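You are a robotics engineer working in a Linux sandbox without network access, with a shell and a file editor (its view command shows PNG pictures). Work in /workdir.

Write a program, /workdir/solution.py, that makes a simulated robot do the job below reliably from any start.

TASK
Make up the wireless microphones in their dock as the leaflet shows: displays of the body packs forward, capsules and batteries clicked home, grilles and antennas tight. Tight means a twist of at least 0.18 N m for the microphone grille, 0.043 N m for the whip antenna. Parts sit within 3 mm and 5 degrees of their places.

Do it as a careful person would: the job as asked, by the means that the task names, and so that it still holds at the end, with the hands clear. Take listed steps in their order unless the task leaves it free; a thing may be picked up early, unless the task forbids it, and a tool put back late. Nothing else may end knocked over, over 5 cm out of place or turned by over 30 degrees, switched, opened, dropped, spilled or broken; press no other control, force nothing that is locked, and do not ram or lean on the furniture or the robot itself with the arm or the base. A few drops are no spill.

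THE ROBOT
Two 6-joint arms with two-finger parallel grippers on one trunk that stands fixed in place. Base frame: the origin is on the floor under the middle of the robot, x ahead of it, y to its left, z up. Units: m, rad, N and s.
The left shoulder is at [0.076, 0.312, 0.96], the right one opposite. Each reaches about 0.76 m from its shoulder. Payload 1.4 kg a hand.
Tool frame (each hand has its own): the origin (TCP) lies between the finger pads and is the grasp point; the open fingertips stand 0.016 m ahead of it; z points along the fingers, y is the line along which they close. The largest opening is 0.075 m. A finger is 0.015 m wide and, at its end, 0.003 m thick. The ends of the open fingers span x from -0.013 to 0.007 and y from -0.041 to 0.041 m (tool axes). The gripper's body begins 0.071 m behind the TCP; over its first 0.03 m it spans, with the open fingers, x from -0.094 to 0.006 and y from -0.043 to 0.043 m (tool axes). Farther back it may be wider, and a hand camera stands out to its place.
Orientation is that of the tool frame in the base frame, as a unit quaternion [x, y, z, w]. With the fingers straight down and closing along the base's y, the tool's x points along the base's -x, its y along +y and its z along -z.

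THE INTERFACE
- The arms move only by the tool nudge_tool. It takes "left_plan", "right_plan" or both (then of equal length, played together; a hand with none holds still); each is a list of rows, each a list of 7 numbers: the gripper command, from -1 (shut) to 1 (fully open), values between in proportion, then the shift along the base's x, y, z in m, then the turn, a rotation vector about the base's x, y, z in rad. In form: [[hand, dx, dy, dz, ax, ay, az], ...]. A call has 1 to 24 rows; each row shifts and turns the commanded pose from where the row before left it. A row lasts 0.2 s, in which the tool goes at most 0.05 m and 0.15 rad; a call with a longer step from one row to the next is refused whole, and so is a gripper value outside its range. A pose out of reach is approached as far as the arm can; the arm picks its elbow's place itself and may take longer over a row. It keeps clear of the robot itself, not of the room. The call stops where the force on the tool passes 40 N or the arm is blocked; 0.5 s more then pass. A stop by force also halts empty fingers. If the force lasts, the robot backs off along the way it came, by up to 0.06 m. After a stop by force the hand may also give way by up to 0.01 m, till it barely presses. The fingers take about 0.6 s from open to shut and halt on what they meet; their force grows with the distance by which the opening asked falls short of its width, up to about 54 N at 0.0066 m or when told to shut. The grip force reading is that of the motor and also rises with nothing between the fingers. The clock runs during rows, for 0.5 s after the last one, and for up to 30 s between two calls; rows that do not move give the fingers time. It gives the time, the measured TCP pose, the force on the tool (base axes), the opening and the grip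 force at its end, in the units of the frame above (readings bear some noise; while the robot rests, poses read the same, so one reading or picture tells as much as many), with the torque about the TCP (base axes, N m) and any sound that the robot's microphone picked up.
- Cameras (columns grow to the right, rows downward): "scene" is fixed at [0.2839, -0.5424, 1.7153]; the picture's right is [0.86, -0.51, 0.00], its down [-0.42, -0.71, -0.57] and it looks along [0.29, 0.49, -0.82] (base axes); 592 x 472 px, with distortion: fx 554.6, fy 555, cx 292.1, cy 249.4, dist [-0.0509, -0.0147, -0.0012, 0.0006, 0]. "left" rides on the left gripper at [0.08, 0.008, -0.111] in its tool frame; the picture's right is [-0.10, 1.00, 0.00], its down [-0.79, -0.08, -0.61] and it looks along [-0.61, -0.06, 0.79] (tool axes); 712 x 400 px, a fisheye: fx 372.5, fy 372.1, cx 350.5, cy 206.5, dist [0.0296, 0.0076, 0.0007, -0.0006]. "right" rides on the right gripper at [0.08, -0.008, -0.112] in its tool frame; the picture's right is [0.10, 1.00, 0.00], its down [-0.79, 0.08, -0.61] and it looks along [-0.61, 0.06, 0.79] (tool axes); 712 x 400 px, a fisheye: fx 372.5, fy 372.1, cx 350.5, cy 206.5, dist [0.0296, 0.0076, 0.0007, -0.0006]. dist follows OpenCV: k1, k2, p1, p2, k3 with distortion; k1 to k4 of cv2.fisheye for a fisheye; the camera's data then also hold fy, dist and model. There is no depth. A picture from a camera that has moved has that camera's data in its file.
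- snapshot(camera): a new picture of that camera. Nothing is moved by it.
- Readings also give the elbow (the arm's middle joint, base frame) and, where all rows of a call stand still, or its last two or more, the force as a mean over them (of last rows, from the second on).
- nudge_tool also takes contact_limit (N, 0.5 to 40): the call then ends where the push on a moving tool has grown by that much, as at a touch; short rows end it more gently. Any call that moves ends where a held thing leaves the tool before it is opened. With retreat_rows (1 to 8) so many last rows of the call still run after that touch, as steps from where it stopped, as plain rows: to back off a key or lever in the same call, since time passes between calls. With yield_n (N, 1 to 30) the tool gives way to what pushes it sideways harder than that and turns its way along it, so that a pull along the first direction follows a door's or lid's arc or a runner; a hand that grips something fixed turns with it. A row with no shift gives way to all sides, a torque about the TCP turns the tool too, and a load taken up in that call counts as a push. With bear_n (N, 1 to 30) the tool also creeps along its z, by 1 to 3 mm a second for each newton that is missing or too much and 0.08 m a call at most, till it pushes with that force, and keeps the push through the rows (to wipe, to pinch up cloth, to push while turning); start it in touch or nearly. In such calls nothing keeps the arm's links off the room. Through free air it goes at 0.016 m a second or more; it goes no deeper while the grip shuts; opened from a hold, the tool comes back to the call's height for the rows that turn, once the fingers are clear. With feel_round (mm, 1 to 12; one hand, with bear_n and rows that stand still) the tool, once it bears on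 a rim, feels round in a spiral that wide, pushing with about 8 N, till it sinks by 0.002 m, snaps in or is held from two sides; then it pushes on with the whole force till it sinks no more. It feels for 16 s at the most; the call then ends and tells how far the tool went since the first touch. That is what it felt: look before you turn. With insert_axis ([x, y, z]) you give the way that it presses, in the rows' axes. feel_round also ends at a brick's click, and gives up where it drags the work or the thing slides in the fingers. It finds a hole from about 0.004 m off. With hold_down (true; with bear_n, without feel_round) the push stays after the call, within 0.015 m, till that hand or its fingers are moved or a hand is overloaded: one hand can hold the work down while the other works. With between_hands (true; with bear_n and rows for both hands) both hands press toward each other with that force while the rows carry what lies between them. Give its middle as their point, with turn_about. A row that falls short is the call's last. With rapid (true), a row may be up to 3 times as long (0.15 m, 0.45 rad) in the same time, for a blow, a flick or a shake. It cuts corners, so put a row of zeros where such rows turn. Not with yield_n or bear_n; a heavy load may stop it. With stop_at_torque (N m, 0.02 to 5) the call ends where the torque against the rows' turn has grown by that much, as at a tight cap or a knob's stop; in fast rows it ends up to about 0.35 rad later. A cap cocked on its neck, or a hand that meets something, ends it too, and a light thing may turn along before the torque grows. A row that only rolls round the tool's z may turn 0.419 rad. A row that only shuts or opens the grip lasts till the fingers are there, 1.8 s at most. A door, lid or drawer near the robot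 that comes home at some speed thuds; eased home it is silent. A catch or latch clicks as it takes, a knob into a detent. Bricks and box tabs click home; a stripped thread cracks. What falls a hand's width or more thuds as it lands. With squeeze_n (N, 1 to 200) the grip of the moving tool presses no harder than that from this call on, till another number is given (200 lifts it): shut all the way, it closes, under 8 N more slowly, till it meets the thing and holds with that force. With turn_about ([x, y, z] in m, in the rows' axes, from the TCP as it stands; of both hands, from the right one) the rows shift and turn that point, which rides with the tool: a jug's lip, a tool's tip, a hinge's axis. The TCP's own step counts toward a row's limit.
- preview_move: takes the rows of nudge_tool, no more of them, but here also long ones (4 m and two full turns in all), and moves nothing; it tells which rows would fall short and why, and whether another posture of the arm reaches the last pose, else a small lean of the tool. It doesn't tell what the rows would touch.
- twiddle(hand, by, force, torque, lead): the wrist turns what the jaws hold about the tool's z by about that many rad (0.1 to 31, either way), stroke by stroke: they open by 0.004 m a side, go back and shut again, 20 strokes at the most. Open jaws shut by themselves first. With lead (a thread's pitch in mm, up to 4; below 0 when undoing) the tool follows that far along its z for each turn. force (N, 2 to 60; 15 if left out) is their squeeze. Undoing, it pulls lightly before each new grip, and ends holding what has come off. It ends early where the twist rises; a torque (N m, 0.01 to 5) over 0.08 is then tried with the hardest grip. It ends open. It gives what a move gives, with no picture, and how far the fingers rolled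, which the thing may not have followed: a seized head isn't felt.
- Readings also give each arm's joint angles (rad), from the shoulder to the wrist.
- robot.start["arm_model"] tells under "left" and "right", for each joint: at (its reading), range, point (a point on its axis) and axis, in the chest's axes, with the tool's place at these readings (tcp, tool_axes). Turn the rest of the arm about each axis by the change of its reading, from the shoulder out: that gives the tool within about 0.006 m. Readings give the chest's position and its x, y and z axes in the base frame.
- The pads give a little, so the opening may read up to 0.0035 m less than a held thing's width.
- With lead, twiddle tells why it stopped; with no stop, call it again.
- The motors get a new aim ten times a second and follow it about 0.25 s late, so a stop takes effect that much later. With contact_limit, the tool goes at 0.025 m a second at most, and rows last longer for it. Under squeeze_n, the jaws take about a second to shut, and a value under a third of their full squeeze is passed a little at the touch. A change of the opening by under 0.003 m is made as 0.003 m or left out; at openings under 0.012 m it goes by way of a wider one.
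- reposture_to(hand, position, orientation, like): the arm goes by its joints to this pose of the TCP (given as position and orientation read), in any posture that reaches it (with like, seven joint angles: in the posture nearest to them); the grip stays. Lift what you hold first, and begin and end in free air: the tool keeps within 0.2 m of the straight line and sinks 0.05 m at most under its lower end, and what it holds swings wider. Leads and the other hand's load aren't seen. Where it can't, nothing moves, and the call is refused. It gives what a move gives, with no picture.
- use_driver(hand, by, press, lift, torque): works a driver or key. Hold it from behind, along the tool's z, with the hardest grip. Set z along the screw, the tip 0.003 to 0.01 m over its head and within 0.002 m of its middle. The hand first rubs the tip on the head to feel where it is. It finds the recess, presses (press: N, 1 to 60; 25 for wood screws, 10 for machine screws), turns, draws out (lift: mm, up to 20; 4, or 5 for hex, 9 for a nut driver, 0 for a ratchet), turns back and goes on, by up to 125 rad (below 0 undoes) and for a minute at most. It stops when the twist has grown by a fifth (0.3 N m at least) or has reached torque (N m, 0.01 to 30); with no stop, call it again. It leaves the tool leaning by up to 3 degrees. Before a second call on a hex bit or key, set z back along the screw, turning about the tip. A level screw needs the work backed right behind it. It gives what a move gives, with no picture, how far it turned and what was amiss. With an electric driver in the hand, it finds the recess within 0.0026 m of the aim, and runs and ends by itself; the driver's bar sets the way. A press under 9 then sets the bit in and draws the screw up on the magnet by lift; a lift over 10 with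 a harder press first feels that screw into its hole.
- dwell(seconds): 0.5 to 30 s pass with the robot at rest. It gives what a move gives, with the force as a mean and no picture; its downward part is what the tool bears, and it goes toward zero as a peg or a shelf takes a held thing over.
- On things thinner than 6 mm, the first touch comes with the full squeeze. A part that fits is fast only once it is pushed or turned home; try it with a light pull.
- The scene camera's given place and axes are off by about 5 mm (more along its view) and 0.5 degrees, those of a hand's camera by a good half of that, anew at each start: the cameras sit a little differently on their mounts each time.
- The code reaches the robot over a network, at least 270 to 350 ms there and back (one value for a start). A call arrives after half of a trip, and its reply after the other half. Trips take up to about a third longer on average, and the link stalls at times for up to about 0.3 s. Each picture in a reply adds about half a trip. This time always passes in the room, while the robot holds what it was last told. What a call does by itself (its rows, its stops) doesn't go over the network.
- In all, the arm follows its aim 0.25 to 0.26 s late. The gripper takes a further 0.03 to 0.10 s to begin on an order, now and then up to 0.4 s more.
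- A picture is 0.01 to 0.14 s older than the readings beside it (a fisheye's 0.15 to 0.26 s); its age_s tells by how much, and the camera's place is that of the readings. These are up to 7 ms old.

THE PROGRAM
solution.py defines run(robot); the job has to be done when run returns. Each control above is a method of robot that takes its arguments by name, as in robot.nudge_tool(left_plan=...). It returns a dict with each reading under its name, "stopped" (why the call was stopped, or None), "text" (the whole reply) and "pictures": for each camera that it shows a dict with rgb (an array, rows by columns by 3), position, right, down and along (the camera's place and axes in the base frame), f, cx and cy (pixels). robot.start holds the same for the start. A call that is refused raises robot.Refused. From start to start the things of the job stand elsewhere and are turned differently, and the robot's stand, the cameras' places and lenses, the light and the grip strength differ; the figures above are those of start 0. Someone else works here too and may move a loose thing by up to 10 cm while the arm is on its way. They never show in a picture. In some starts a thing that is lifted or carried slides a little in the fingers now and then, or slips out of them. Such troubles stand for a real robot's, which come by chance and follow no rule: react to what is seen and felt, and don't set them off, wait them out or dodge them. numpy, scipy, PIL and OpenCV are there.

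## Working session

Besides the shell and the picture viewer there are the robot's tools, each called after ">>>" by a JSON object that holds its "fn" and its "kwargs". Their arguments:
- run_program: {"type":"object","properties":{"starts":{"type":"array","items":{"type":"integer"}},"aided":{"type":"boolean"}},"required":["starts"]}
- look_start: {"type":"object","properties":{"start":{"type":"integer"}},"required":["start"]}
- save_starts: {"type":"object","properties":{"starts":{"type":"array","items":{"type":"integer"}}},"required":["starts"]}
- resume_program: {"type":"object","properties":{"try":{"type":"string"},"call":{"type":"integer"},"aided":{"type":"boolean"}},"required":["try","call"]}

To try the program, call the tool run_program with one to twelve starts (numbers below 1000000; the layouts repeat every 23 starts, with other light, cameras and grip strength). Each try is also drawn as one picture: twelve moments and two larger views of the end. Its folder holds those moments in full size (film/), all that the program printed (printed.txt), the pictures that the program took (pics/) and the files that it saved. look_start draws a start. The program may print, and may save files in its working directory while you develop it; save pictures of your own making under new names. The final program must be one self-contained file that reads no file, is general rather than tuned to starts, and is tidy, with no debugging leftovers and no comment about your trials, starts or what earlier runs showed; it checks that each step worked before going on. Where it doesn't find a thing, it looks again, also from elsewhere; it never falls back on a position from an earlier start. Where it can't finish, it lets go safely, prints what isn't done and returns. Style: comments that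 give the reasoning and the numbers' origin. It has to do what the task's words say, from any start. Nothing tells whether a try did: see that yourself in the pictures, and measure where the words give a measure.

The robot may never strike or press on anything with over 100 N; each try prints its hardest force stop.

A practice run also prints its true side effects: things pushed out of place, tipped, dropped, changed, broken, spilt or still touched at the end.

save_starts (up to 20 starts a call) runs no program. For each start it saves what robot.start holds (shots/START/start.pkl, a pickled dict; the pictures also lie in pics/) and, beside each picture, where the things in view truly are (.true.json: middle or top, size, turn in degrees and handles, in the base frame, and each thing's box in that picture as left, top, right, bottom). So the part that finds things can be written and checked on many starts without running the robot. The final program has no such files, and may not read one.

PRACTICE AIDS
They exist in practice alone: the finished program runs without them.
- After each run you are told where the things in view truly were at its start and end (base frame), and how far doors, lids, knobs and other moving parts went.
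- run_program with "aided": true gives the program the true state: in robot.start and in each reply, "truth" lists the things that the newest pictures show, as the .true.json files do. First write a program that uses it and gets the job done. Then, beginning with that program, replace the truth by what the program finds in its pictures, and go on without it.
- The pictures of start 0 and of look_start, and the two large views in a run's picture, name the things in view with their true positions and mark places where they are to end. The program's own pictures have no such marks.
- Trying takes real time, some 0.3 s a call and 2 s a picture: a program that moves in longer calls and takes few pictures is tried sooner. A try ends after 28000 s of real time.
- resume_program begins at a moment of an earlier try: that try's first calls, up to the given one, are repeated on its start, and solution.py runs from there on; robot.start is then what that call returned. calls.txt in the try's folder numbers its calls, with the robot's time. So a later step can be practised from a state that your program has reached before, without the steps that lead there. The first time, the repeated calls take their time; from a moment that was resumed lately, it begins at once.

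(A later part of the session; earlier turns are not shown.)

View /workdir/view/m0.png

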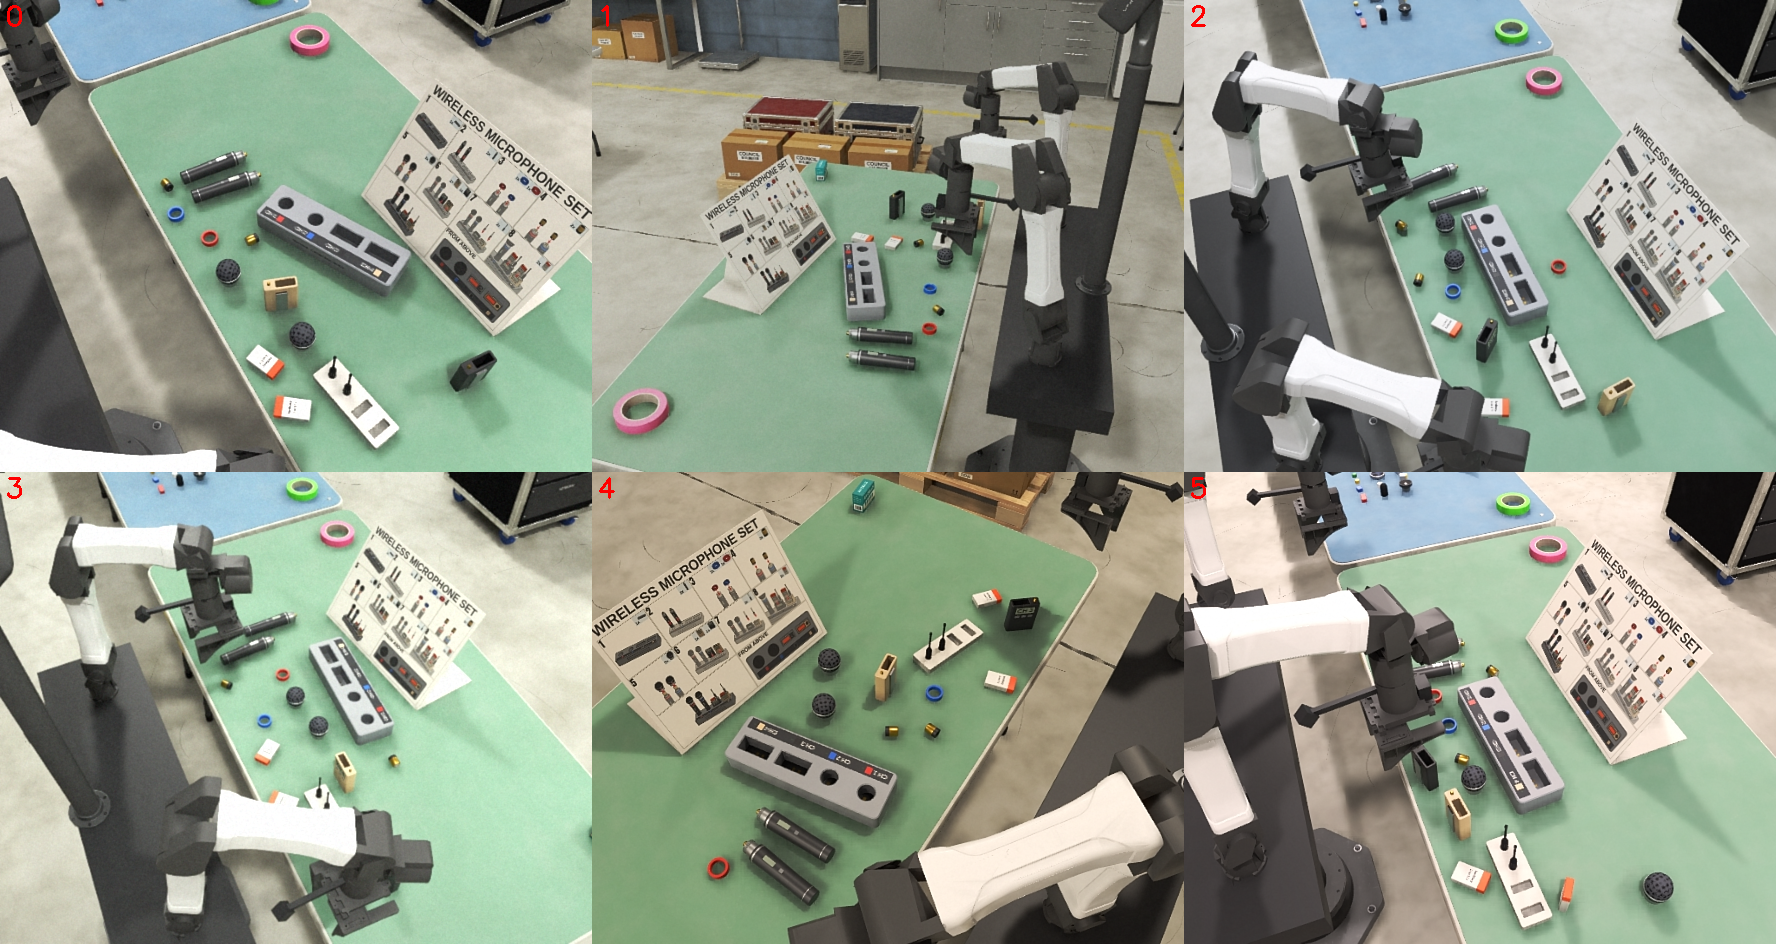

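View /workdir/view/m1.png

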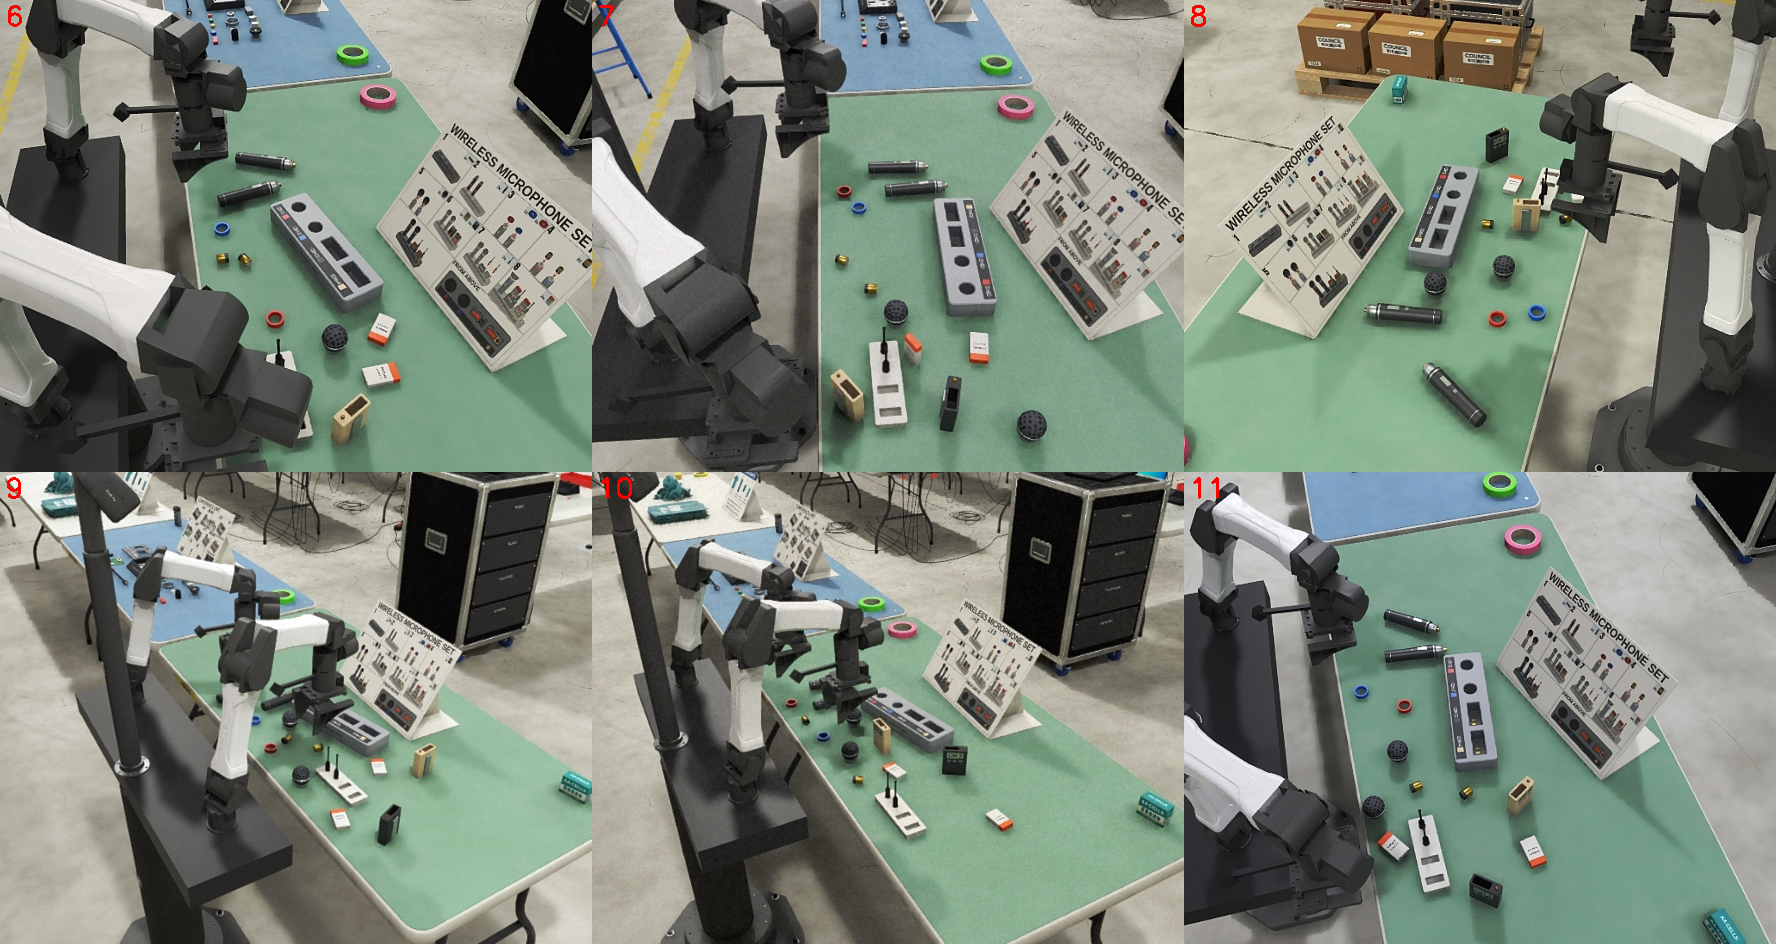

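View /workdir/view/m2.png

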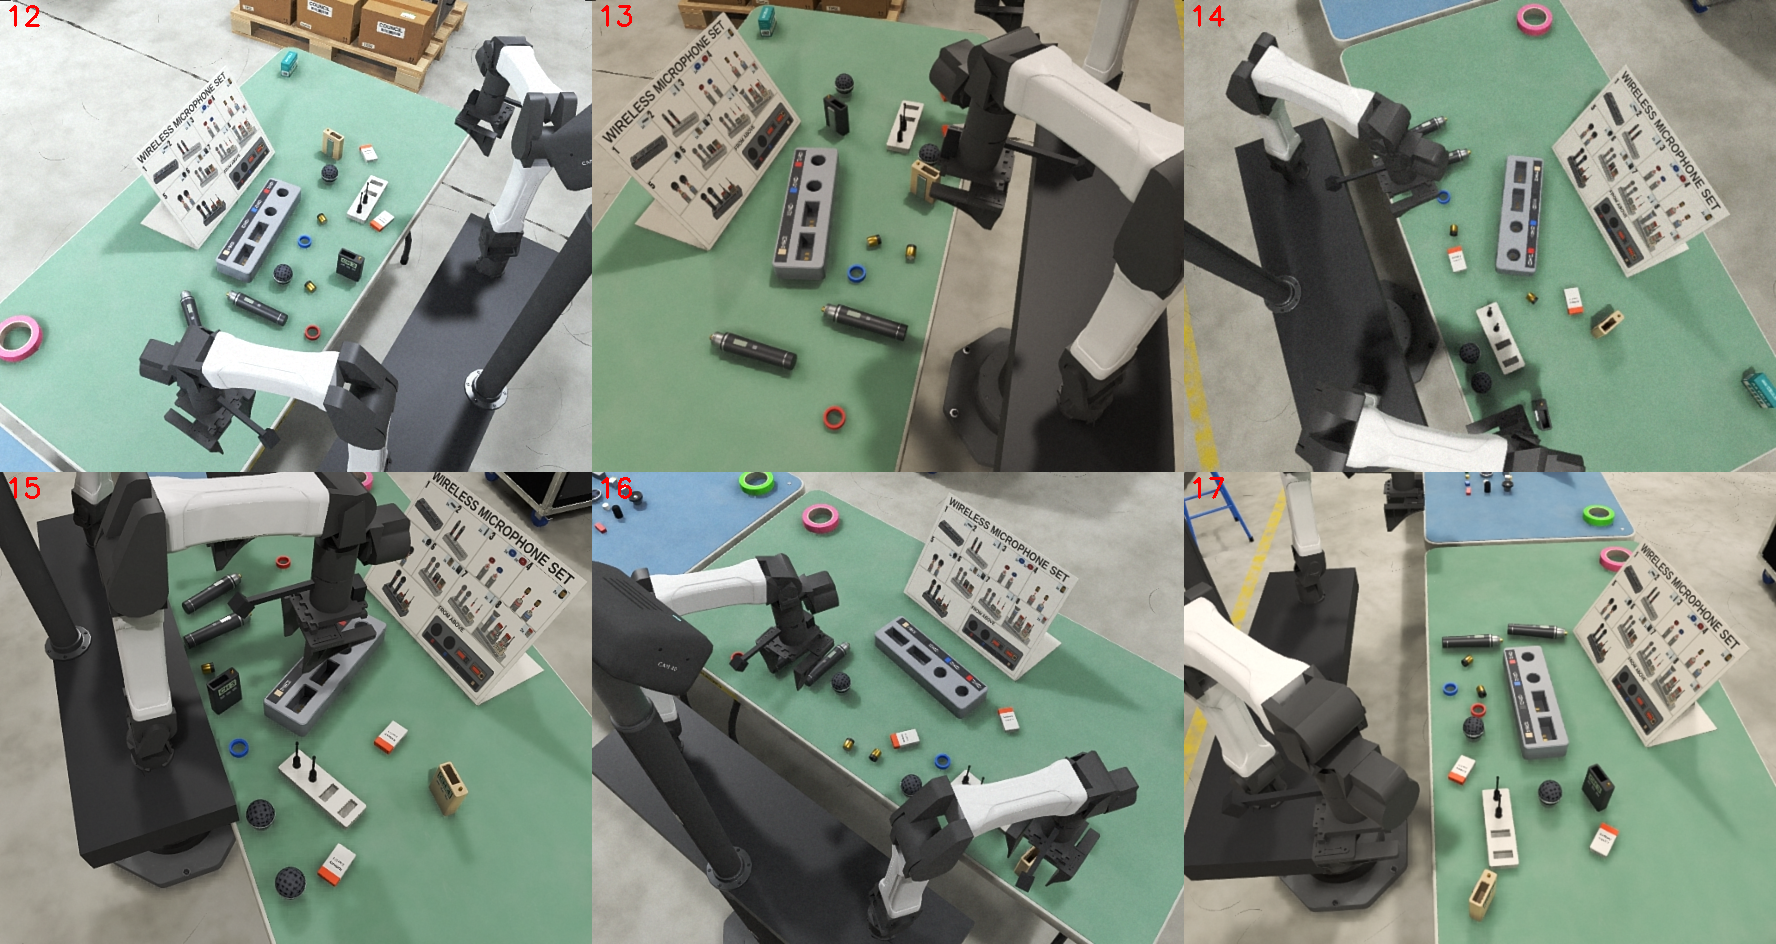

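View /workdir/view/m3.png

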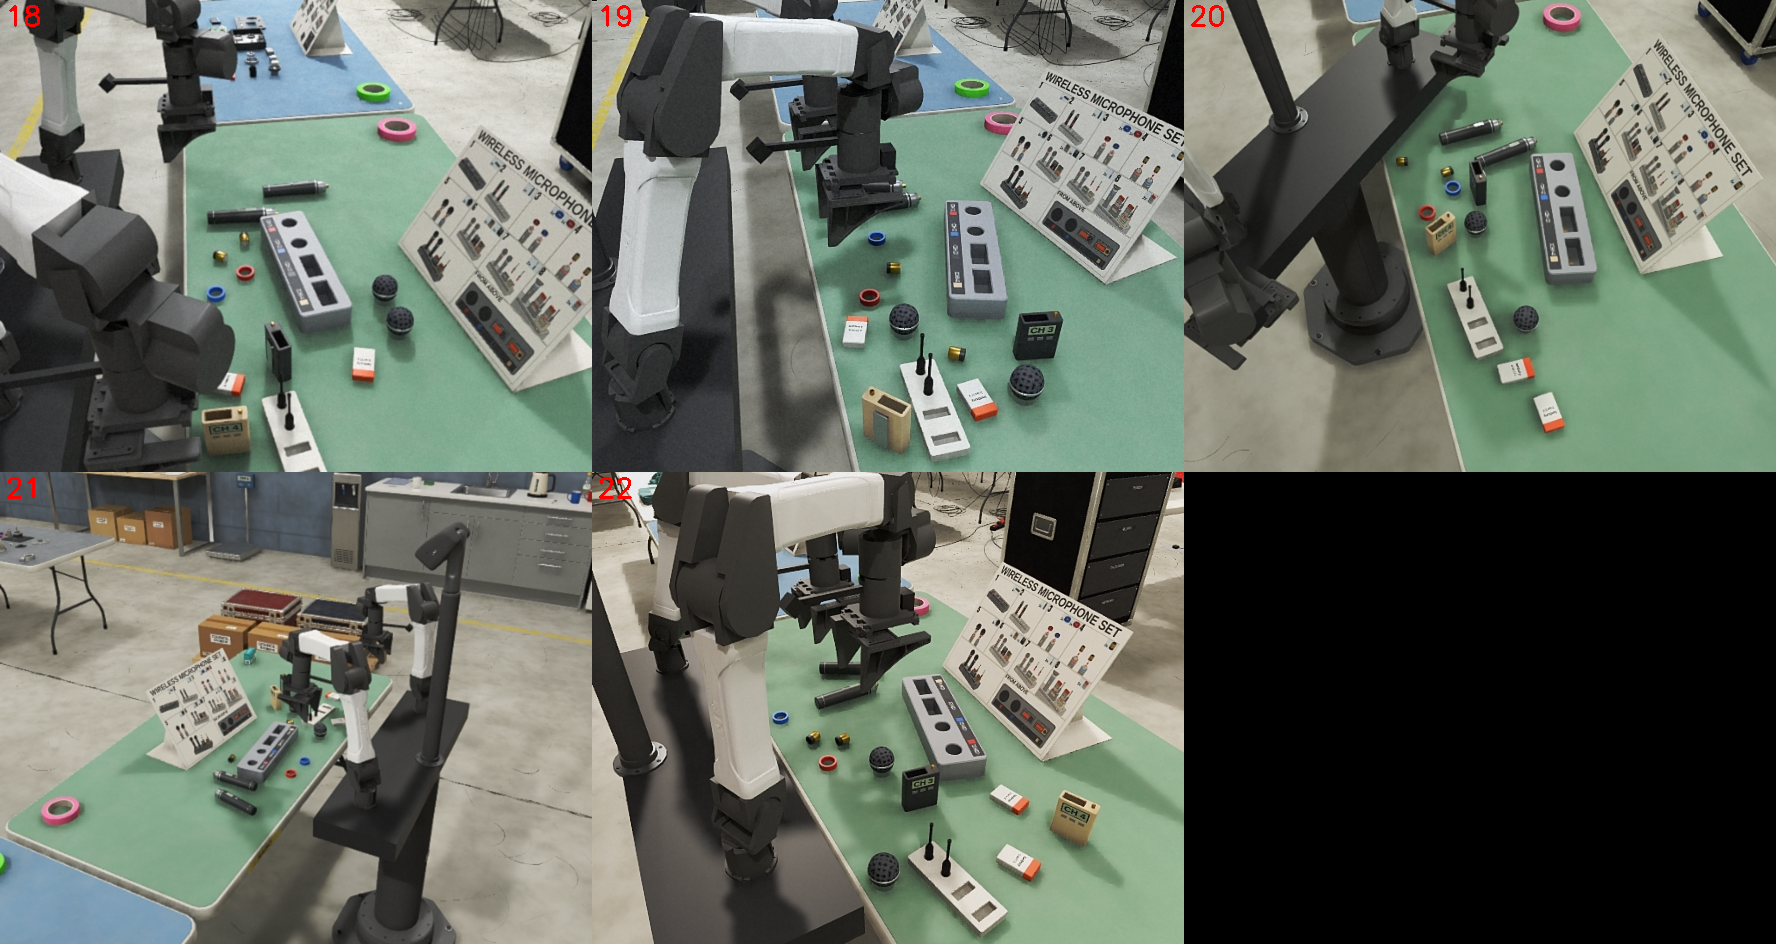

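```bash
cd /workdir && cat > dev/truth_tab.py <<'E'
import json,glob,collections
T=collections.defaultdict(list)
for s in range(23):
    seen={}
    for c in ('scene','left','right'):
        for t in json.load(open(f'shots/{s}/pics/000_{c}.true.json'))['things']:
            seen[(t['name'],tuple(t['centre']))]=t
    for t in seen.values(): T[t['name']].append((s,t))
    print(s,len(seen),end='; ')
print()
for n,l in T.items():
    print(n, set(tuple(t['size']) for s,t in l), set(k for s,t in l for k in t))
    print('  ',' | '.join(f"{s}: {t['centre'][0]:.2f} {t['centre'][1]:.2f} {t['centre'][2]:.3f} y{t['yaw']:.0f} t{t['tilt']}" for s,t in l))
E
python3 dev/truth_tab.py
```

```text
0 16; 1 16; 2 15; 3 16; 4 16; 5 16; 6 16; 7 16; 8 16; 9 16; 10 16; 11 16; 12 16; 13 16; 14 16; 15 16; 16 16; 17 16; 18 16; 19 16; 20 16; 21 16; 22 16; 
charging dock {(0.324, 0.1, 0.046)} {'centre', 'size', 'box', 'foot_top_z', 'tilt', 'yaw', 'name'}
   0: 0.70 0.01 0.765 y-65 t0 | 1: 0.56 -0.01 0.765 y110 t0 | 2: 0.59 0.06 0.765 y-90 t0 | 3: 0.64 0.12 0.765 y86 t0 | 4: 0.56 0.29 0.765 y9 t0 | 5: 0.58 -0.15 0.765 y-88 t0 | 6: 0.58 0.03 0.765 y-74 t0 | 7: 0.63 -0.04 0.765 y87 t0 | 8: 0.69 -0.07 0.765 y95 t0 | 9: 0.59 0.02 0.765 y-78 t0 | 10: 0.62 -0.06 0.765 y-78 t0 | 11: 0.61 -0.05 0.765 y-98 t0 | 12: 0.63 -0.16 0.765 y98 t0 | 13: 0.61 -0.02 0.765 y102 t0 | 14: 0.56 0.02 0.765 y62 t0 | 15: 0.44 -0.16 0.765 y-146 t0 | 16: 0.66 0.02 0.765 y80 t0 | 17: 0.60 -0.02 0.765 y-88 t0 | 18: 0.54 0.04 0.765 y-83 t0 | 19: 0.61 0.04 0.765 y-107 t0 | 20: 0.58 0.12 0.765 y-58 t0 | 21: 0.51 0.05 0.765 y-86 t0 | 22: 0.54 -0.06 0.765 y72 t0
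microphone handle {(0.034, 0.034, 0.163)} {'centre', 'size', 'box', 'foot_top_z', 'tilt', 'yaw', 'name'}
   0: 0.58 0.25 0.758 y-97 t89 | 0: 0.58 0.32 0.758 y-93 t89 | 1: 0.45 0.21 0.758 y-81 t89 | 1: 0.42 0.29 0.758 y-85 t89 | 2: 0.56 0.30 0.758 y-88 t89 | 2: 0.52 0.40 0.758 y-81 t89 | 3: 0.46 0.37 0.758 y-86 t89 | 3: 0.56 0.43 0.758 y-90 t89 | 4: 0.51 0.41 0.758 y-88 t89 | 4: 0.49 0.48 0.758 y-93 t89 | 5: 0.49 0.10 0.758 y-96 t89 | 5: 0.53 0.21 0.758 y-125 t89 | 6: 0.46 0.26 0.758 y-81 t89 | 6: 0.52 0.37 0.758 y-117 t89 | 7: 0.56 0.20 0.758 y-88 t89 | 7: 0.52 0.29 0.758 y-94 t89 | 8: 0.68 0.25 0.758 y-79 t89 | 8: 0.52 0.40 0.758 y-121 t89 | 9: 0.52 0.23 0.758 y-86 t89 | 9: 0.42 0.34 0.758 y-83 t89 | 10: 0.49 0.15 0.758 y-87 t89 | 10: 0.52 0.27 0.758 y-98 t89 | 11: 0.52 0.16 0.758 y-96 t89 | 11: 0.53 0.27 0.758 y-127 t89 | 12: 0.50 0.05 0.758 y-84 t89 | 12: 0.61 0.16 0.758 y-127 t89 | 13: 0.42 0.20 0.758 y-93 t89 | 13: 0.60 0.31 0.758 y-92 t89 | 14: 0.43 0.25 0.758 y-93 t89 | 14: 0.40 0.36 0.758 y-84 t89 | 15: 0.26 0.04 0.758 y-78 t89 | 15: 0.27 0.15 0.758 y-68 t89 | 16: 0.51 0.24 0.758 y-92 t89 | 16: 0.48 0.33 0.758 y-101 t89 | 17: 0.48 0.21 0.758 y-93 t89 | 17: 0.66 0.23 0.758 y-102 t89 | 18: 0.44 0.24 0.758 y-94 t89 | 18: 0.58 0.34 0.758 y-91 t89 | 19: 0.49 0.26 0.758 y-85 t89 | 19: 0.48 0.35 0.758 y-106 t89 | 20: 0.39 0.24 0.758 y-35 t89 | 20: 0.28 0.26 0.758 y-41 t89 | 21: 0.53 0.25 0.758 y-91 t89 | 21: 0.47 0.35 0.758 y-101 t89 | 22: 0.42 0.15 0.758 y-89 t89 | 22: 0.48 0.26 0.758 y-122 t89
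red channel ring {(0.035, 0.035, 0.012)} {'centre', 'size', 'box', 'foot_top_z', 'tilt', 'yaw', 'name'}
   0: 0.48 0.15 0.748 y-174 t0 | 1: 0.34 0.14 0.748 y65 t0 | 2: 0.72 0.01 0.748 y158 t0 | 3: 0.51 0.25 0.748 y64 t0 | 4: 0.58 0.53 0.748 y86 t0 | 5: 0.48 0.03 0.748 y-40 t0 | 6: 0.44 -0.12 0.748 y129 t0 | 7: 0.37 0.22 0.748 y151 t0 | 8: 0.49 0.20 0.748 y-66 t0 | 9: 0.36 0.03 0.748 y-68 t0 | 10: 0.36 0.21 0.748 y-162 t0 | 11: 0.46 0.01 0.748 y-72 t0 | 12: 0.35 0.03 0.748 y6 t0 | 13: 0.42 0.39 0.748 y43 t0 | 14: 0.30 0.22 0.748 y-141 t0 | 15: 0.47 0.21 0.748 y139 t0 | 16: 0.38 0.44 0.748 y18 t0 | 17: 0.47 -0.03 0.748 y-81 t0 | 18: 0.43 0.05 0.748 y-150 t0 | 19: 0.39 -0.03 0.748 y-138 t0 | 20: 0.32 -0.00 0.748 y-78 t0 | 21: 0.38 0.12 0.748 y-10 t0 | 22: 0.28 -0.04 0.748 y-136 t0
blue channel ring {(0.035, 0.035, 0.012)} {'centre', 'size', 'box', 'foot_top_z', 'tilt', 'yaw', 'name'}
   0: 0.45 0.25 0.748 y101 t0 | 1: 0.37 -0.04 0.748 y-72 t0 | 2: 0.46 0.03 0.748 y-74 t0 | 3: 0.40 0.13 0.748 y-90 t0 | 4: 0.46 -0.00 0.748 y73 t0 | 5: 0.48 -0.06 0.748 y160 t0 | 6: 0.37 0.16 0.748 y8 t0 | 7: 0.41 0.15 0.748 y81 t0 | 8: 0.41 0.16 0.748 y126 t0 | 9: 0.39 0.18 0.748 y-111 t0 | 10: 0.37 -0.01 0.748 y79 t0 | 11: 0.36 0.08 0.748 y-112 t0 | 12: 0.51 -0.20 0.748 y-105 t0 | 13: 0.47 0.10 0.748 y165 t0 | 14: 0.39 0.15 0.748 y-19 t0 | 15: 0.21 -0.27 0.748 y158 t0 | 16: 0.46 -0.16 0.748 y173 t0 | 17: 0.41 0.04 0.748 y44 t0 | 18: 0.36 0.00 0.748 y4 t0 | 19: 0.45 0.15 0.748 y13 t0 | 20: 0.33 0.08 0.748 y136 t0 | 21: 0.37 0.04 0.748 y-19 t0 | 22: 0.25 0.15 0.748 y-123 t0
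black body pack {(0.064, 0.028, 0.089)} {'centre', 'size', 'box', 'foot_top_z', 'tilt', 'yaw', 'name'}
   0: 0.75 -0.38 0.786 y175 t0 | 1: 0.56 -0.43 0.786 y71 t0 | 2: 0.47 -0.14 0.786 y44 t0 | 3: 0.47 -0.36 0.786 y95 t0 | 4: 0.40 -0.28 0.786 y-139 t0 | 5: 0.39 -0.17 0.786 y104 t0 | 6: 0.36 -0.29 0.786 y108 t0 | 7: 0.53 -0.41 0.786 y73 t0 | 8: 0.64 -0.35 0.786 y-126 t0 | 9: 0.43 -0.43 0.786 y-159 t0 | 10: 0.62 -0.32 0.786 y-32 t0 | 11: 0.53 -0.51 0.786 y-40 t0 | 12: 0.36 -0.17 0.786 y-177 t0 | 13: 0.63 -0.29 0.786 y-30 t0 | 14: 0.40 -0.45 0.786 y79 t0 | 15: 0.21 -0.16 0.786 y22 t0 | 16: 0.52 -0.45 0.786 y-168 t0 | 17: 0.70 -0.29 0.786 y-70 t0 | 18: 0.46 -0.20 0.786 y104 t0 | 19: 0.62 -0.22 0.786 y-9 t0 | 20: 0.39 0.10 0.786 y-46 t0 | 21: 0.67 -0.39 0.786 y-41 t0 | 22: 0.38 -0.22 0.786 y-10 t0
beige body pack {(0.064, 0.028, 0.089)} {'centre', 'size', 'box', 'foot_top_z', 'tilt', 'yaw', 'name'}
   0: 0.54 -0.07 0.786 y158 t0 | 1: 0.29 -0.44 0.786 y-87 t0 | 2: 0.67 -0.35 0.786 y-172 t0 | 3: 0.51 -0.11 0.786 y-92 t0 | 4: 0.55 0.04 0.786 y100 t0 | 5: 0.42 -0.30 0.786 y96 t0 | 6: 0.52 -0.37 0.786 y-153 t0 | 7: 0.36 -0.38 0.786 y125 t0 | 8: 0.50 -0.09 0.786 y14 t0 | 9: 0.67 -0.28 0.786 y-172 t0 | 10: 0.50 -0.13 0.786 y-88 t0 | 11: 0.65 -0.32 0.786 y32 t0 | 12: 0.62 -0.53 0.786 y-8 t0 | 13: 0.38 -0.14 0.786 y-24 t0 | 14: 0.63 -0.33 0.786 y17 t0 | 15: 0.52 -0.50 0.786 y-92 t0 | 16: 0.37 -0.45 0.786 y-10 t0 | 17: 0.44 -0.49 0.786 y59 t0 | 18: 0.37 -0.33 0.786 y-2 t0 | 19: 0.35 -0.32 0.786 y135 t0 | 20: 0.39 -0.06 0.786 y72 t0 | 21: 0.65 -0.28 0.786 y139 t0 | 22: 0.57 -0.41 0.786 y-67 t0
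microphone capsule {(0.02, 0.02, 0.026)} {'centre', 'size', 'box', 'foot_top_z', 'tilt', 'yaw', 'name'}
   0: 0.46 0.33 0.752 y98 t90 | 0: 0.56 0.10 0.752 y179 t90 | 1: 0.45 -0.26 0.752 y-132 t90 | 1: 0.33 0.06 0.752 y-39 t90 | 2: 0.40 0.27 0.752 y-59 t90 | 2: 0.39 0.09 0.752 y58 t90 | 3: 0.36 0.28 0.752 y128 t90 | 3: 0.64 -0.12 0.752 y-93 t90 | 4: 0.42 0.08 0.752 y-6 t90 | 4: 0.48 0.13 0.752 y-147 t90 | 5: 0.48 -0.16 0.752 y-42 t90 | 5: 0.63 0.06 0.752 y-65 t90 | 6: 0.41 0.04 0.752 y-65 t90 | 6: 0.36 0.06 0.752 y179 t90 | 7: 0.36 -0.03 0.752 y-31 t90 | 7: 0.42 -0.12 0.752 y-9 t90 | 8: 0.59 -0.07 0.752 y9 t90 | 8: 0.41 -0.14 0.752 y-142 t90 | 9: 0.42 0.04 0.752 y17 t90 | 9: 0.48 -0.04 0.752 y175 t90 | 10: 0.36 0.09 0.752 y89 t90 | 10: 0.37 -0.24 0.752 y-33 t90 | 11: 0.44 -0.22 0.752 y12 t90 | 11: 0.54 -0.27 0.752 y26 t90 | 12: 0.42 -0.08 0.752 y159 t90 | 12: 0.51 -0.28 0.752 y147 t90 | 13: 0.45 0.02 0.752 y34 t90 | 13: 0.37 0.03 0.752 y97 t90 | 14: 0.38 0.04 0.752 y66 t90 | 14: 0.50 -0.20 0.752 y117 t90 | 15: 0.20 -0.06 0.752 y176 t90 | 15: 0.47 0.02 0.752 y92 t90 | 16: 0.37 -0.03 0.752 y6 t90 | 16: 0.36 0.04 0.752 y-164 t90 | 17: 0.48 0.03 0.752 y101 t90 | 17: 0.46 0.14 0.752 y41 t90 | 18: 0.43 0.16 0.752 y-90 t90 | 18: 0.38 0.11 0.752 y-38 t90 | 19: 0.50 -0.20 0.752 y150 t90 | 19: 0.46 0.04 0.752 y-16 t90 | 20: 0.18 0.09 0.752 y-147 t90 | 20: 0.29 0.12 0.752 y-123 t90 | 21: 0.54 -0.17 0.752 y-172 t90 | 21: 0.61 0.14 0.752 y-84 t90 | 22: 0.33 0.01 0.752 y8 t90 | 22: 0.28 0.04 0.752 y23 t90
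microphone grille {(0.047, 0.047, 0.056)} {'centre', 'size', 'box', 'foot_top_z', 'tilt', 'yaw', 'name'}
   0: 0.48 0.04 0.770 y42 t0 | 0: 0.53 -0.16 0.770 y-52 t0 | 1: 0.46 -0.44 0.770 y-142 t0 | 1: 0.35 -0.17 0.770 y-31 t0 | 2: 0.48 0.10 0.770 y19 t0 | 2: 0.50 0.22 0.770 y88 t0 | 3: 0.50 0.15 0.770 y-154 t0 | 3: 0.51 0.04 0.770 y-79 t0 | 4: 0.62 0.16 0.770 y43 t0 | 4: 0.69 0.06 0.770 y79 t0 | 5: 0.48 -0.23 0.770 y-88 t0 | 5: 0.69 -0.55 0.770 y6 t0 | 6: 0.54 -0.21 0.770 y-169 t0 | 6: 0.35 -0.21 0.770 y176 t0 | 7: 0.46 -0.20 0.770 y-8 t0 | 7: 0.67 -0.46 0.770 y77 t0 | 8: 0.64 0.17 0.770 y143 t0 | 8: 0.51 0.07 0.770 y93 t0 | 9: 0.36 -0.15 0.770 y-20 t0 | 9: 0.47 0.10 0.770 y3 t0 | 10: 0.40 -0.14 0.770 y-8 t0 | 10: 0.48 0.02 0.770 y13 t0 | 11: 0.34 -0.26 0.770 y-118 t0 | 11: 0.41 -0.13 0.770 y75 t0 | 12: 0.57 -0.43 0.770 y-156 t0 | 12: 0.49 -0.06 0.770 y108 t0 | 13: 0.39 -0.23 0.770 y2 t0 | 13: 0.65 -0.43 0.770 y-171 t0 | 14: 0.31 -0.27 0.770 y2 t0 | 14: 0.31 -0.34 0.770 y-69 t0 | 15: 0.20 -0.42 0.770 y84 t0 | 15: 0.21 -0.55 0.770 y128 t0 | 16: 0.47 0.16 0.770 y-168 t0 | 16: 0.35 -0.15 0.770 y58 t0 | 17: 0.46 -0.10 0.770 y-102 t0 | 17: 0.60 -0.29 0.770 y-166 t0 | 18: 0.69 -0.06 0.770 y113 t0 | 18: 0.69 -0.15 0.770 y176 t0 | 19: 0.57 -0.30 0.770 y140 t0 | 19: 0.43 -0.12 0.770 y-30 t0 | 20: 0.62 -0.14 0.770 y108 t0 | 20: 0.43 0.01 0.770 y132 t0 | 21: 0.39 -0.14 0.770 y159 t0 | 21: 0.56 -0.26 0.770 y-64 t0 | 22: 0.36 -0.11 0.770 y178 t0 | 22: 0.24 -0.34 0.770 y140 t0
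whip antenna {(0.013, 0.013, 0.084)} {'centre', 'size', 'box', 'foot_top_z', 'tilt', 'yaw', 'name'}
   0: 0.54 -0.24 0.788 y-82 t0 | 0: 0.55 -0.28 0.788 y-82 t0 | 1: 0.38 -0.28 0.788 y-90 t0 | 1: 0.38 -0.32 0.788 y-90 t0 | 2: 0.59 -0.18 0.788 y-89 t0 | 2: 0.59 -0.22 0.788 y-89 t0 | 3: 0.43 -0.13 0.788 y-90 t0 | 3: 0.43 -0.17 0.788 y-90 t0 | 4: 0.52 -0.07 0.788 y-106 t0 | 4: 0.51 -0.11 0.788 y-106 t0 | 5: 0.48 -0.38 0.788 y-90 t0 | 5: 0.48 -0.42 0.788 y-90 t0 | 6: 0.43 -0.23 0.788 y-90 t0 | 6: 0.43 -0.27 0.788 y-90 t0 | 7: 0.43 -0.28 0.788 y-90 t0 | 7: 0.43 -0.32 0.788 y-90 t0 | 8: 0.48 -0.18 0.788 y-90 t0 | 8: 0.48 -0.22 0.788 y-90 t0 | 9: 0.44 -0.15 0.788 y-89 t0 | 9: 0.44 -0.19 0.788 y-89 t0 | 10: 0.41 -0.35 0.788 y-90 t0 | 10: 0.41 -0.39 0.788 y-90 t0 | 11: 0.43 -0.33 0.788 y-90 t0 | 11: 0.43 -0.37 0.788 y-90 t0 | 12: 0.44 -0.36 0.788 y-85 t0 | 12: 0.44 -0.40 0.788 y-85 t0 | 13: 0.47 -0.28 0.788 y-90 t0 | 13: 0.47 -0.32 0.788 y-90 t0 | 14: 0.39 -0.20 0.788 y-88 t0 | 14: 0.39 -0.24 0.788 y-88 t0 | 15: 0.29 -0.35 0.788 y-64 t0 | 15: 0.31 -0.39 0.788 y-64 t0 | 16: 0.44 -0.24 0.788 y-97 t0 | 16: 0.44 -0.28 0.788 y-97 t0 | 17: 0.49 -0.28 0.788 y-90 t0 | 17: 0.49 -0.32 0.788 y-90 t0 | 18: 0.45 -0.28 0.788 y-81 t0 | 18: 0.46 -0.33 0.788 y-81 t0 | 19: 0.43 -0.23 0.788 y-90 t0 | 19: 0.43 -0.27 0.788 y-90 t0 | 20: 0.48 -0.14 0.788 y-40 t0 | 20: 0.52 -0.16 0.788 y-40 t0 | 21: 0.47 -0.22 0.788 y-97 t0 | 21: 0.47 -0.26 0.788 y-97 t0 | 22: 0.32 -0.34 0.788 y-82 t0 | 22: 0.33 -0.39 0.788 y-82 t0
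slim battery {(0.036, 0.014, 0.063)} {'centre', 'size', 'box', 'foot_top_z', 'tilt', 'yaw', 'name'}
   0: 0.45 -0.16 0.749 y22 t90 | 0: 0.45 -0.26 0.749 y-128 t90 | 1: 0.63 -0.25 0.749 y-96 t90 | 1: 0.53 -0.25 0.749 y-9 t90 | 2: 0.44 -0.27 0.749 y68 t90 | 2: 0.41 -0.05 0.749 y40 t90 | 3: 0.37 0.04 0.749 y-54 t90 | 3: 0.35 -0.10 0.749 y-136 t90 | 4: 0.50 -0.31 0.749 y-37 t90 | 4: 0.36 -0.11 0.749 y-76 t90 | 5: 0.54 -0.50 0.773 y-127 t0 | 5: 0.41 -0.41 0.749 y46 t90 | 6: 0.64 -0.19 0.749 y-41 t90 | 6: 0.61 -0.29 0.749 y89 t90 | 7: 0.48 -0.29 0.773 y-59 t0 | 7: 0.62 -0.28 0.749 y-12 t90 | 8: 0.57 -0.24 0.749 y-4 t90 | 8: 0.40 -0.25 0.749 y19 t90 | 9: 0.58 -0.20 0.749 y152 t90 | 9: 0.37 -0.32 0.749 y160 t90 | 10: 0.48 -0.25 0.749 y-169 t90 | 10: 0.61 -0.54 0.749 y6 t90 | 11: 0.36 -0.35 0.749 y-145 t90 | 11: 0.65 -0.44 0.749 y7 t90 | 12: 0.37 -0.37 0.749 y168 t90 | 12: 0.53 -0.59 0.749 y48 t90 | 13: 0.34 -0.35 0.749 y111 t90 | 13: 0.37 -0.49 0.749 y119 t90 | 14: 0.36 -0.04 0.749 y174 t90 | 14: 0.59 -0.24 0.749 y-13 t90 | 15: 0.49 -0.35 0.749 y-61 t90 | 15: 0.29 -0.54 0.749 y-57 t90 | 16: 0.45 -0.06 0.749 y-127 t90 | 16: 0.66 -0.22 0.749 y139 t90 | 17: 0.42 -0.20 0.749 y-32 t90 | 17: 0.69 -0.39 0.749 y143 t90 | 18: 0.60 -0.22 0.749 y-17 t90 | 18: 0.37 -0.22 0.749 y71 t90 | 19: 0.35 -0.11 0.749 y162 t90 | 19: 0.50 -0.29 0.749 y7 t90 | 20: 0.74 -0.28 0.749 y46 t90 | 20: 0.65 -0.24 0.749 y133 t90 | 21: 0.37 -0.27 0.749 y-52 t90 | 21: 0.47 -0.45 0.749 y77 t90 | 22: 0.53 -0.30 0.749 y16 t90 | 22: 0.45 -0.42 0.749 y21 t90
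parts holder {(0.168, 0.056, 0.016)} {'centre', 'size', 'box', 'foot_top_z', 'tilt', 'yaw', 'name'}
   0: 0.55 -0.31 0.750 y-82 t0 | 1: 0.38 -0.34 0.750 y-90 t0 | 3: 0.43 -0.19 0.750 y-90 t0 | 4: 0.50 -0.13 0.750 y-106 t0 | 5: 0.48 -0.44 0.750 y-90 t0 | 6: 0.43 -0.29 0.750 y-90 t0 | 7: 0.43 -0.34 0.750 y-90 t0 | 8: 0.48 -0.24 0.750 y-90 t0 | 9: 0.44 -0.21 0.750 y-89 t0 | 10: 0.41 -0.41 0.750 y-90 t0 | 11: 0.43 -0.39 0.750 y-90 t0 | 12: 0.44 -0.42 0.750 y-85 t0 | 13: 0.47 -0.34 0.750 y-90 t0 | 14: 0.39 -0.26 0.750 y-88 t0 | 15: 0.32 -0.41 0.750 y-64 t0 | 16: 0.43 -0.30 0.750 y-97 t0 | 17: 0.49 -0.34 0.750 y-90 t0 | 18: 0.46 -0.35 0.750 y-81 t0 | 19: 0.43 -0.29 0.750 y-90 t0 | 20: 0.53 -0.18 0.750 y-40 t0 | 21: 0.46 -0.28 0.750 y-97 t0 | 22: 0.33 -0.41 0.750 y-82 t0
```

```bash
cd /workdir && cat > dev/geo.py <<'E'
import numpy as np, cv2
from scipy.spatial.transform import Rotation as Rot
def cam_R(p): 
    R=np.column_stack([p['right'],p['down'],p['along']]).astype(float)
    u,_,vt=np.linalg.svd(R); return u@vt
def Kmat(p): return np.array([[p['f'],0,p['cx']],[0,p['fy'],p['cy']],[0,0,1.]])
def project(p,P):
    P=np.asarray(P,float).reshape(-1,3)
    c=(P-np.asarray(p['position']))@cam_R(p)
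    d=np.asarray(p['dist'],float)
    if p['model']=='fisheye':
        r=np.hypot(c[:,0],c[:,1])+1e-12; th=np.arctan2(r,c[:,2]); t2=th*th
        td=th*(1+t2*(d[0]+t2*(d[1]+t2*(d[2]+t2*d[3]))))
        x=c[:,0]/r*td; y=c[:,1]/r*td
    else:
        a=c[:,0]/c[:,2]; b=c[:,1]/c[:,2]; r2=a*a+b*b
        k=1+r2*(d[0]+r2*(d[1]+r2*d[4]))
        x=a*k+2*d[2]*a*b+d[3]*(r2+2*a*a); y=b*k+d[2]*(r2+2*b*b)+2*d[3]*a*b
    return np.column_stack([p['f']*x+p['cx'],p['fy']*y+p['cy']])
def rays(p,uv):
    uv=np.asarray(uv,float).reshape(-1,2); d=np.asarray(p['dist'],float)
    if p['model']=='fisheye':
        x=(uv[:,0]-p['cx'])/p['f']; y=(uv[:,1]-p['cy'])/p['fy']; td=np.hypot(x,y)+1e-12; th=td.copy()
        for _ in range(8):
            t2=th*th; th=td/(1+t2*(d[0]+t2*(d[1]+t2*(d[2]+t2*d[3]))))
        c=np.column_stack([np.sin(th)*x/td,np.sin(th)*y/td,np.cos(th)])
    else:
        n=cv2.undistortPoints(uv.reshape(-1,1,2),Kmat(p),d).reshape(-1,2)
        c=np.column_stack([n,np.ones(len(n))]); c/=np.linalg.norm(c,axis=1)[:,None]
    return c@cam_R(p).T
def on_plane(p,uv,z):
    r=rays(p,uv); o=np.asarray(p['position']); return o+r*((z-o[2])/r[:,2])[:,None]
E
python3 -c "
import sys; sys.path.insert(0,'dev')
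from geo import *
import pickle
p=pickle.load(open('shots/0/start.pkl','rb'))['pictures']['scene']
print(on_plane(p,[[362,197],[492,335]],0.742))
p=pickle.load(open('shots/4/start.pkl','rb'))['pictures']['scene']
print(on_plane(p,[[92,282],[236,162]],0.742))
p=pickle.load(open('shots/13/start.pkl','rb'))['pictures']['scene']
print(on_plane(p,[[100,250],[208,130]],0.742))
p=pickle.load(open('shots/15/start.pkl','rb'))['pictures']['scene']
print(on_plane(p,[[366,105],[484,235]],0.742))
"
cat > solution.py <<'E'
import numpy as np, pickle, os
from scipy.spatial.transform import Rotation as Rot
DOWN=np.array([[-1,0,0],[0,1,0],[0,0,-1.]])
def Rz(a): return Rot.from_rotvec([0,0,a]).as_matrix()
def Ry(a): return Rot.from_rotvec([0,a,0]).as_matrix()
def run(robot):
    st=robot.start
    print(os.getcwd(), os.listdir('.'))
    cmd={h:[np.array(st[h+'_position']),Rot.from_quat(st[h+'_orientation']).as_matrix()] for h in('left','right')}
    def go(h,p,R,g=1):
        p0,R0=cmd[h]; d=np.array(p)-p0; w=Rot.from_matrix(R@R0.T).as_rotvec()
        n=int(max(1,np.ceil(np.linalg.norm(d)/0.04),np.ceil(np.linalg.norm(w)/0.14)))
        r=robot.nudge_tool(**{h+'_plan':[[g,*(d/n),*(w/n)]]*n})
        cmd[h]=[np.array(p),R]
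        Rm=Rot.from_quat(r[h+'_orientation']).as_matrix()
        print(h,'err',np.round((r[h+'_position']-np.array(p))*1000,1),np.round(np.degrees(Rot.from_matrix(Rm@R.T).as_rotvec()),2),r['stopped'],list(r.get('pictures',{})),r['time'],r[h+'_contact_force'])
        return r
    r=go('right',[0.45,-0.3,1.0],Rz(0.3)@Ry(-0.3)@DOWN); print(r['text']); print(r.keys())
    for p,a,b in (([0.70,-0.16,0.93],0.2,-0.65),([0.74,-0.08,0.97],0.2,-0.65),([0.74,0.0,0.95],0.3,-0.65),([0.76,-0.16,0.88],0.2,-0.65),([0.76,-0.16,0.98],0.2,-0.65)):
        go('right',p,Rz(a)@Ry(b)@DOWN)
        r=robot.snapshot(camera='right'); 
    print(r['text']); print(r.keys())
    go('right',[0.45,-0.3,1.0],Rz(0.3)@Ry(-0.3)@DOWN)
E
```

```text
[[ 0.83737995  0.08275829  0.742     ]
 [ 0.85775441 -0.33302078  0.742     ]]
[[ 0.80663256  0.39197783  0.742     ]
 [ 0.75612727 -0.03027792  0.742     ]]
[[ 0.82734895  0.11776119  0.742     ]
 [ 0.73239011 -0.28744557  0.742     ]]
[[ 0.6363285   0.0939297   0.742     ]
 [ 0.69947363 -0.34554958  0.742     ]]
```

>>> {"fn": "run_program", "kwargs": {"starts": [0]}}

```text
start 0: the program ran to its end; ended at 15 s after 12 calls; force stops 0; side effects: none; picture: runs/004_start0/film.png
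truly, at the start (base frame, m): charging dock middle [0.701, 0.007, 0.765], turned -65.0 degrees; microphone handle middle [0.58, 0.254, 0.758], turned -97.0 degrees; red channel ring middle [0.485, 0.149, 0.748], turned -174.0 degrees; microphone handle middle [0.582, 0.323, 0.758], turned -93.0 degrees; blue channel ring middle [0.449, 0.246, 0.748], turned 101.0 degrees; black body pack middle [0.752, -0.378, 0.786], turned 175.0 degrees; beige body pack middle [0.537, -0.067, 0.786], turned 158.0 degrees; microphone capsule middle [0.464, 0.332, 0.752], turned 98.0 degrees; microphone grille middle [0.476, 0.038, 0.77], turned 42.0 degrees; microphone capsule middle [0.56, 0.097, 0.752], turned 179.0 degrees; microphone grille middle [0.531, -0.157, 0.77], turned -52.0 degrees; whip antenna middle [0.541, -0.245, 0.788], turned -82.0 degrees; slim battery middle [0.45, -0.159, 0.749], turned 22.0 degrees; whip antenna middle [0.547, -0.285, 0.788], turned -82.0 degrees; slim battery middle [0.449, -0.261, 0.749], turned -128.0 degrees; parts holder middle [0.55, -0.307, 0.75], turned -82.0 degrees
truly, at the end (base frame, m): charging dock middle [0.701, 0.007, 0.765], turned -65.0 degrees; microphone handle middle [0.58, 0.254, 0.758], turned -97.0 degrees; red channel ring middle [0.485, 0.149, 0.748], turned -174.0 degrees; microphone handle middle [0.582, 0.323, 0.758], turned -93.0 degrees; blue channel ring middle [0.449, 0.246, 0.748], turned 101.0 degrees; black body pack middle [0.752, -0.378, 0.786], turned 175.0 degrees; beige body pack middle [0.537, -0.067, 0.786], turned 158.0 degrees; microphone capsule middle [0.464, 0.332, 0.752], turned 98.0 degrees; microphone grille middle [0.476, 0.038, 0.77], turned 42.0 degrees; microphone capsule middle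 [0.56, 0.097, 0.752], turned 179.0 degrees; microphone grille middle [0.531, -0.157, 0.77], turned -52.0 degrees; whip antenna middle [0.541, -0.245, 0.788], turned -82.0 degrees; slim battery middle [0.45, -0.159, 0.749], turned 22.0 degrees; whip antenna middle [0.547, -0.285, 0.788], turned -82.0 degrees; slim battery middle [0.449, -0.261, 0.749], turned -128.0 degrees; parts holder middle [0.55, -0.307, 0.75], turned -82.0 degrees
/workdir/runs/004_start0 ['.link', 'solution.py', 'printed.txt', 'pics']
right err [-4.4 -1.3  0. ] [-0.36  0.38  0.22] None [] 1.9 [-7.7, -1.4, -4.7]
time: 1.9
left_position: [0.2531, 0.4757, 0.9756]
left_orientation: [0.0, 1.0, 0.004, 0.0]
left_contact_force: [0.4, -0.1, -0.4]
left_wrist_torque: [0.02, -0.03, 0.0]
left_width: 0.075
left_grasp_force: 0.1
left_joint angles: [-0.634, 0.082, 0.0, 1.758, 1.297, 1.578, -0.634]
left_elbow: [0.0941, 0.325, 1.2229]
right_position: [0.4456, -0.3013, 1.0]
right_orientation: [-0.15, 0.978, 0.02, 0.144]
right_contact_force: [-7.7, -1.4, -4.7]
right_wrist_torque: [-0.02, 0.0, 0.04]
right_width: 0.075
right_grasp_force: 0.1
right_joint angles: [-0.007, 0.349, 0.0, 1.323, 1.192, 1.485, -0.298]
right_elbow: [0.1701, -0.3009, 1.2079]
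right joints allow a turn about the tool's z of: [2.443, -1.745]
chest position: [0.0, 0.0001, 0.9599]
chest axes: [[1.0, 0.0, 0.0], [0.0, 1.0, 0.0], [0.0, 0.0, 1.0]]
dict_keys(['stopped', 'text', 'time', 'left_position', 'left_orientation', 'left_contact_force', 'left_wrist_torque', 'left_width', 'left_grasp_force', 'left_joint angles', 'left_elbow', 'right_position', 'right_orientation', 'right_contact_force', 'right_wrist_torque', 'right_width', 'right_grasp_force', 'right_joint angles', 'right_elbow', "right joints allow a turn about the tool's z of", 'chest position', 'chest axes', 'pictures'])
right err [-69.8 -41.1  29.7] [-1.23  3.89  1.84] None [] 4.0 [-0.8, -0.6, 1.6]
right err [-110.9 -120.7  -15.1] [-1.34  4.61  1.94] None [] 5.5 [-1.5, -1.5, 0.5]
right err [-114.5 -164.5   -6.8] [-1.61  5.01 -1.32] None [] 7.3 [-2.3, 0.0, -0.4]
right err [-112.3 -163.    -4.5] [-1.47  4.93 -1.72] None [] 9.6 [-12.8, 0.5, -1.5]
right err [-111.7 -161.9  -47.9] [-1.5   4.09 -1.76] None [] 11.3 [-1.3, -0.7, 0.1]
taken
dict_keys(['stopped', 'text', 'taken', 'pictures'])
right err [-110.9 -164.6  -56. ] [-2.25  4.69 -1.7 ] None [] 14.6 [2.9, -1.7, 0.7]
```

```bash
cd /workdir && ls runs/004_start0 runs/004_start0/pics runs/004_start0/film; cat runs/004_start0/calls.txt; python3 -c "
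from PIL import Image
import glob
fs=sorted(glob.glob('runs/004_start0/pics/*right.png'))
print(fs)
ims=[Image.open(f) for f in fs][-5:-1]
W=Image.new('RGB',(1424,800))
for i,im in enumerate(ims): W.paste(im,((i%2)*712,(i//2)*400))
W.rotate(180).save('view/a.png')
"
```

```text
runs/004_start0:
calls.txt
film
film.png
pics
printed.txt
solution.py

runs/004_start0/film:
00_0s.png
01_0s.png
02_6s.png
03_6s.png
04_6s.png
05_6s.png
06_11s.png
07_11s.png
08_11s.png
09_11s.png
10_15s.png
11_15s.png

runs/004_start0/pics:
000_left.json
000_left.png
000_right.json
000_right.png
000_scene.json
000_scene.png
003_right.json
003_right.png
006_right.json
006_right.png
008_right.json
008_right.png
010_right.json
010_right.png
013_right.json
013_right.png
1 1.9 s nudge_tool
2 4.0 s nudge_tool
3 4.3 s snapshot
4 5.5 s nudge_tool
5 5.8 s snapshot
6 7.3 s nudge_tool
7 7.7 s snapshot
8 9.6 s nudge_tool
9 9.9 s snapshot
10 11.3 s nudge_tool
11 11.7 s snapshot
12 14.6 s nudge_tool
['runs/004_start0/pics/000_right.png', 'runs/004_start0/pics/003_right.png', 'runs/004_start0/pics/006_right.png', 'runs/004_start0/pics/008_right.png', 'runs/004_start0/pics/010_right.png', 'runs/004_start0/pics/013_right.png']
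```

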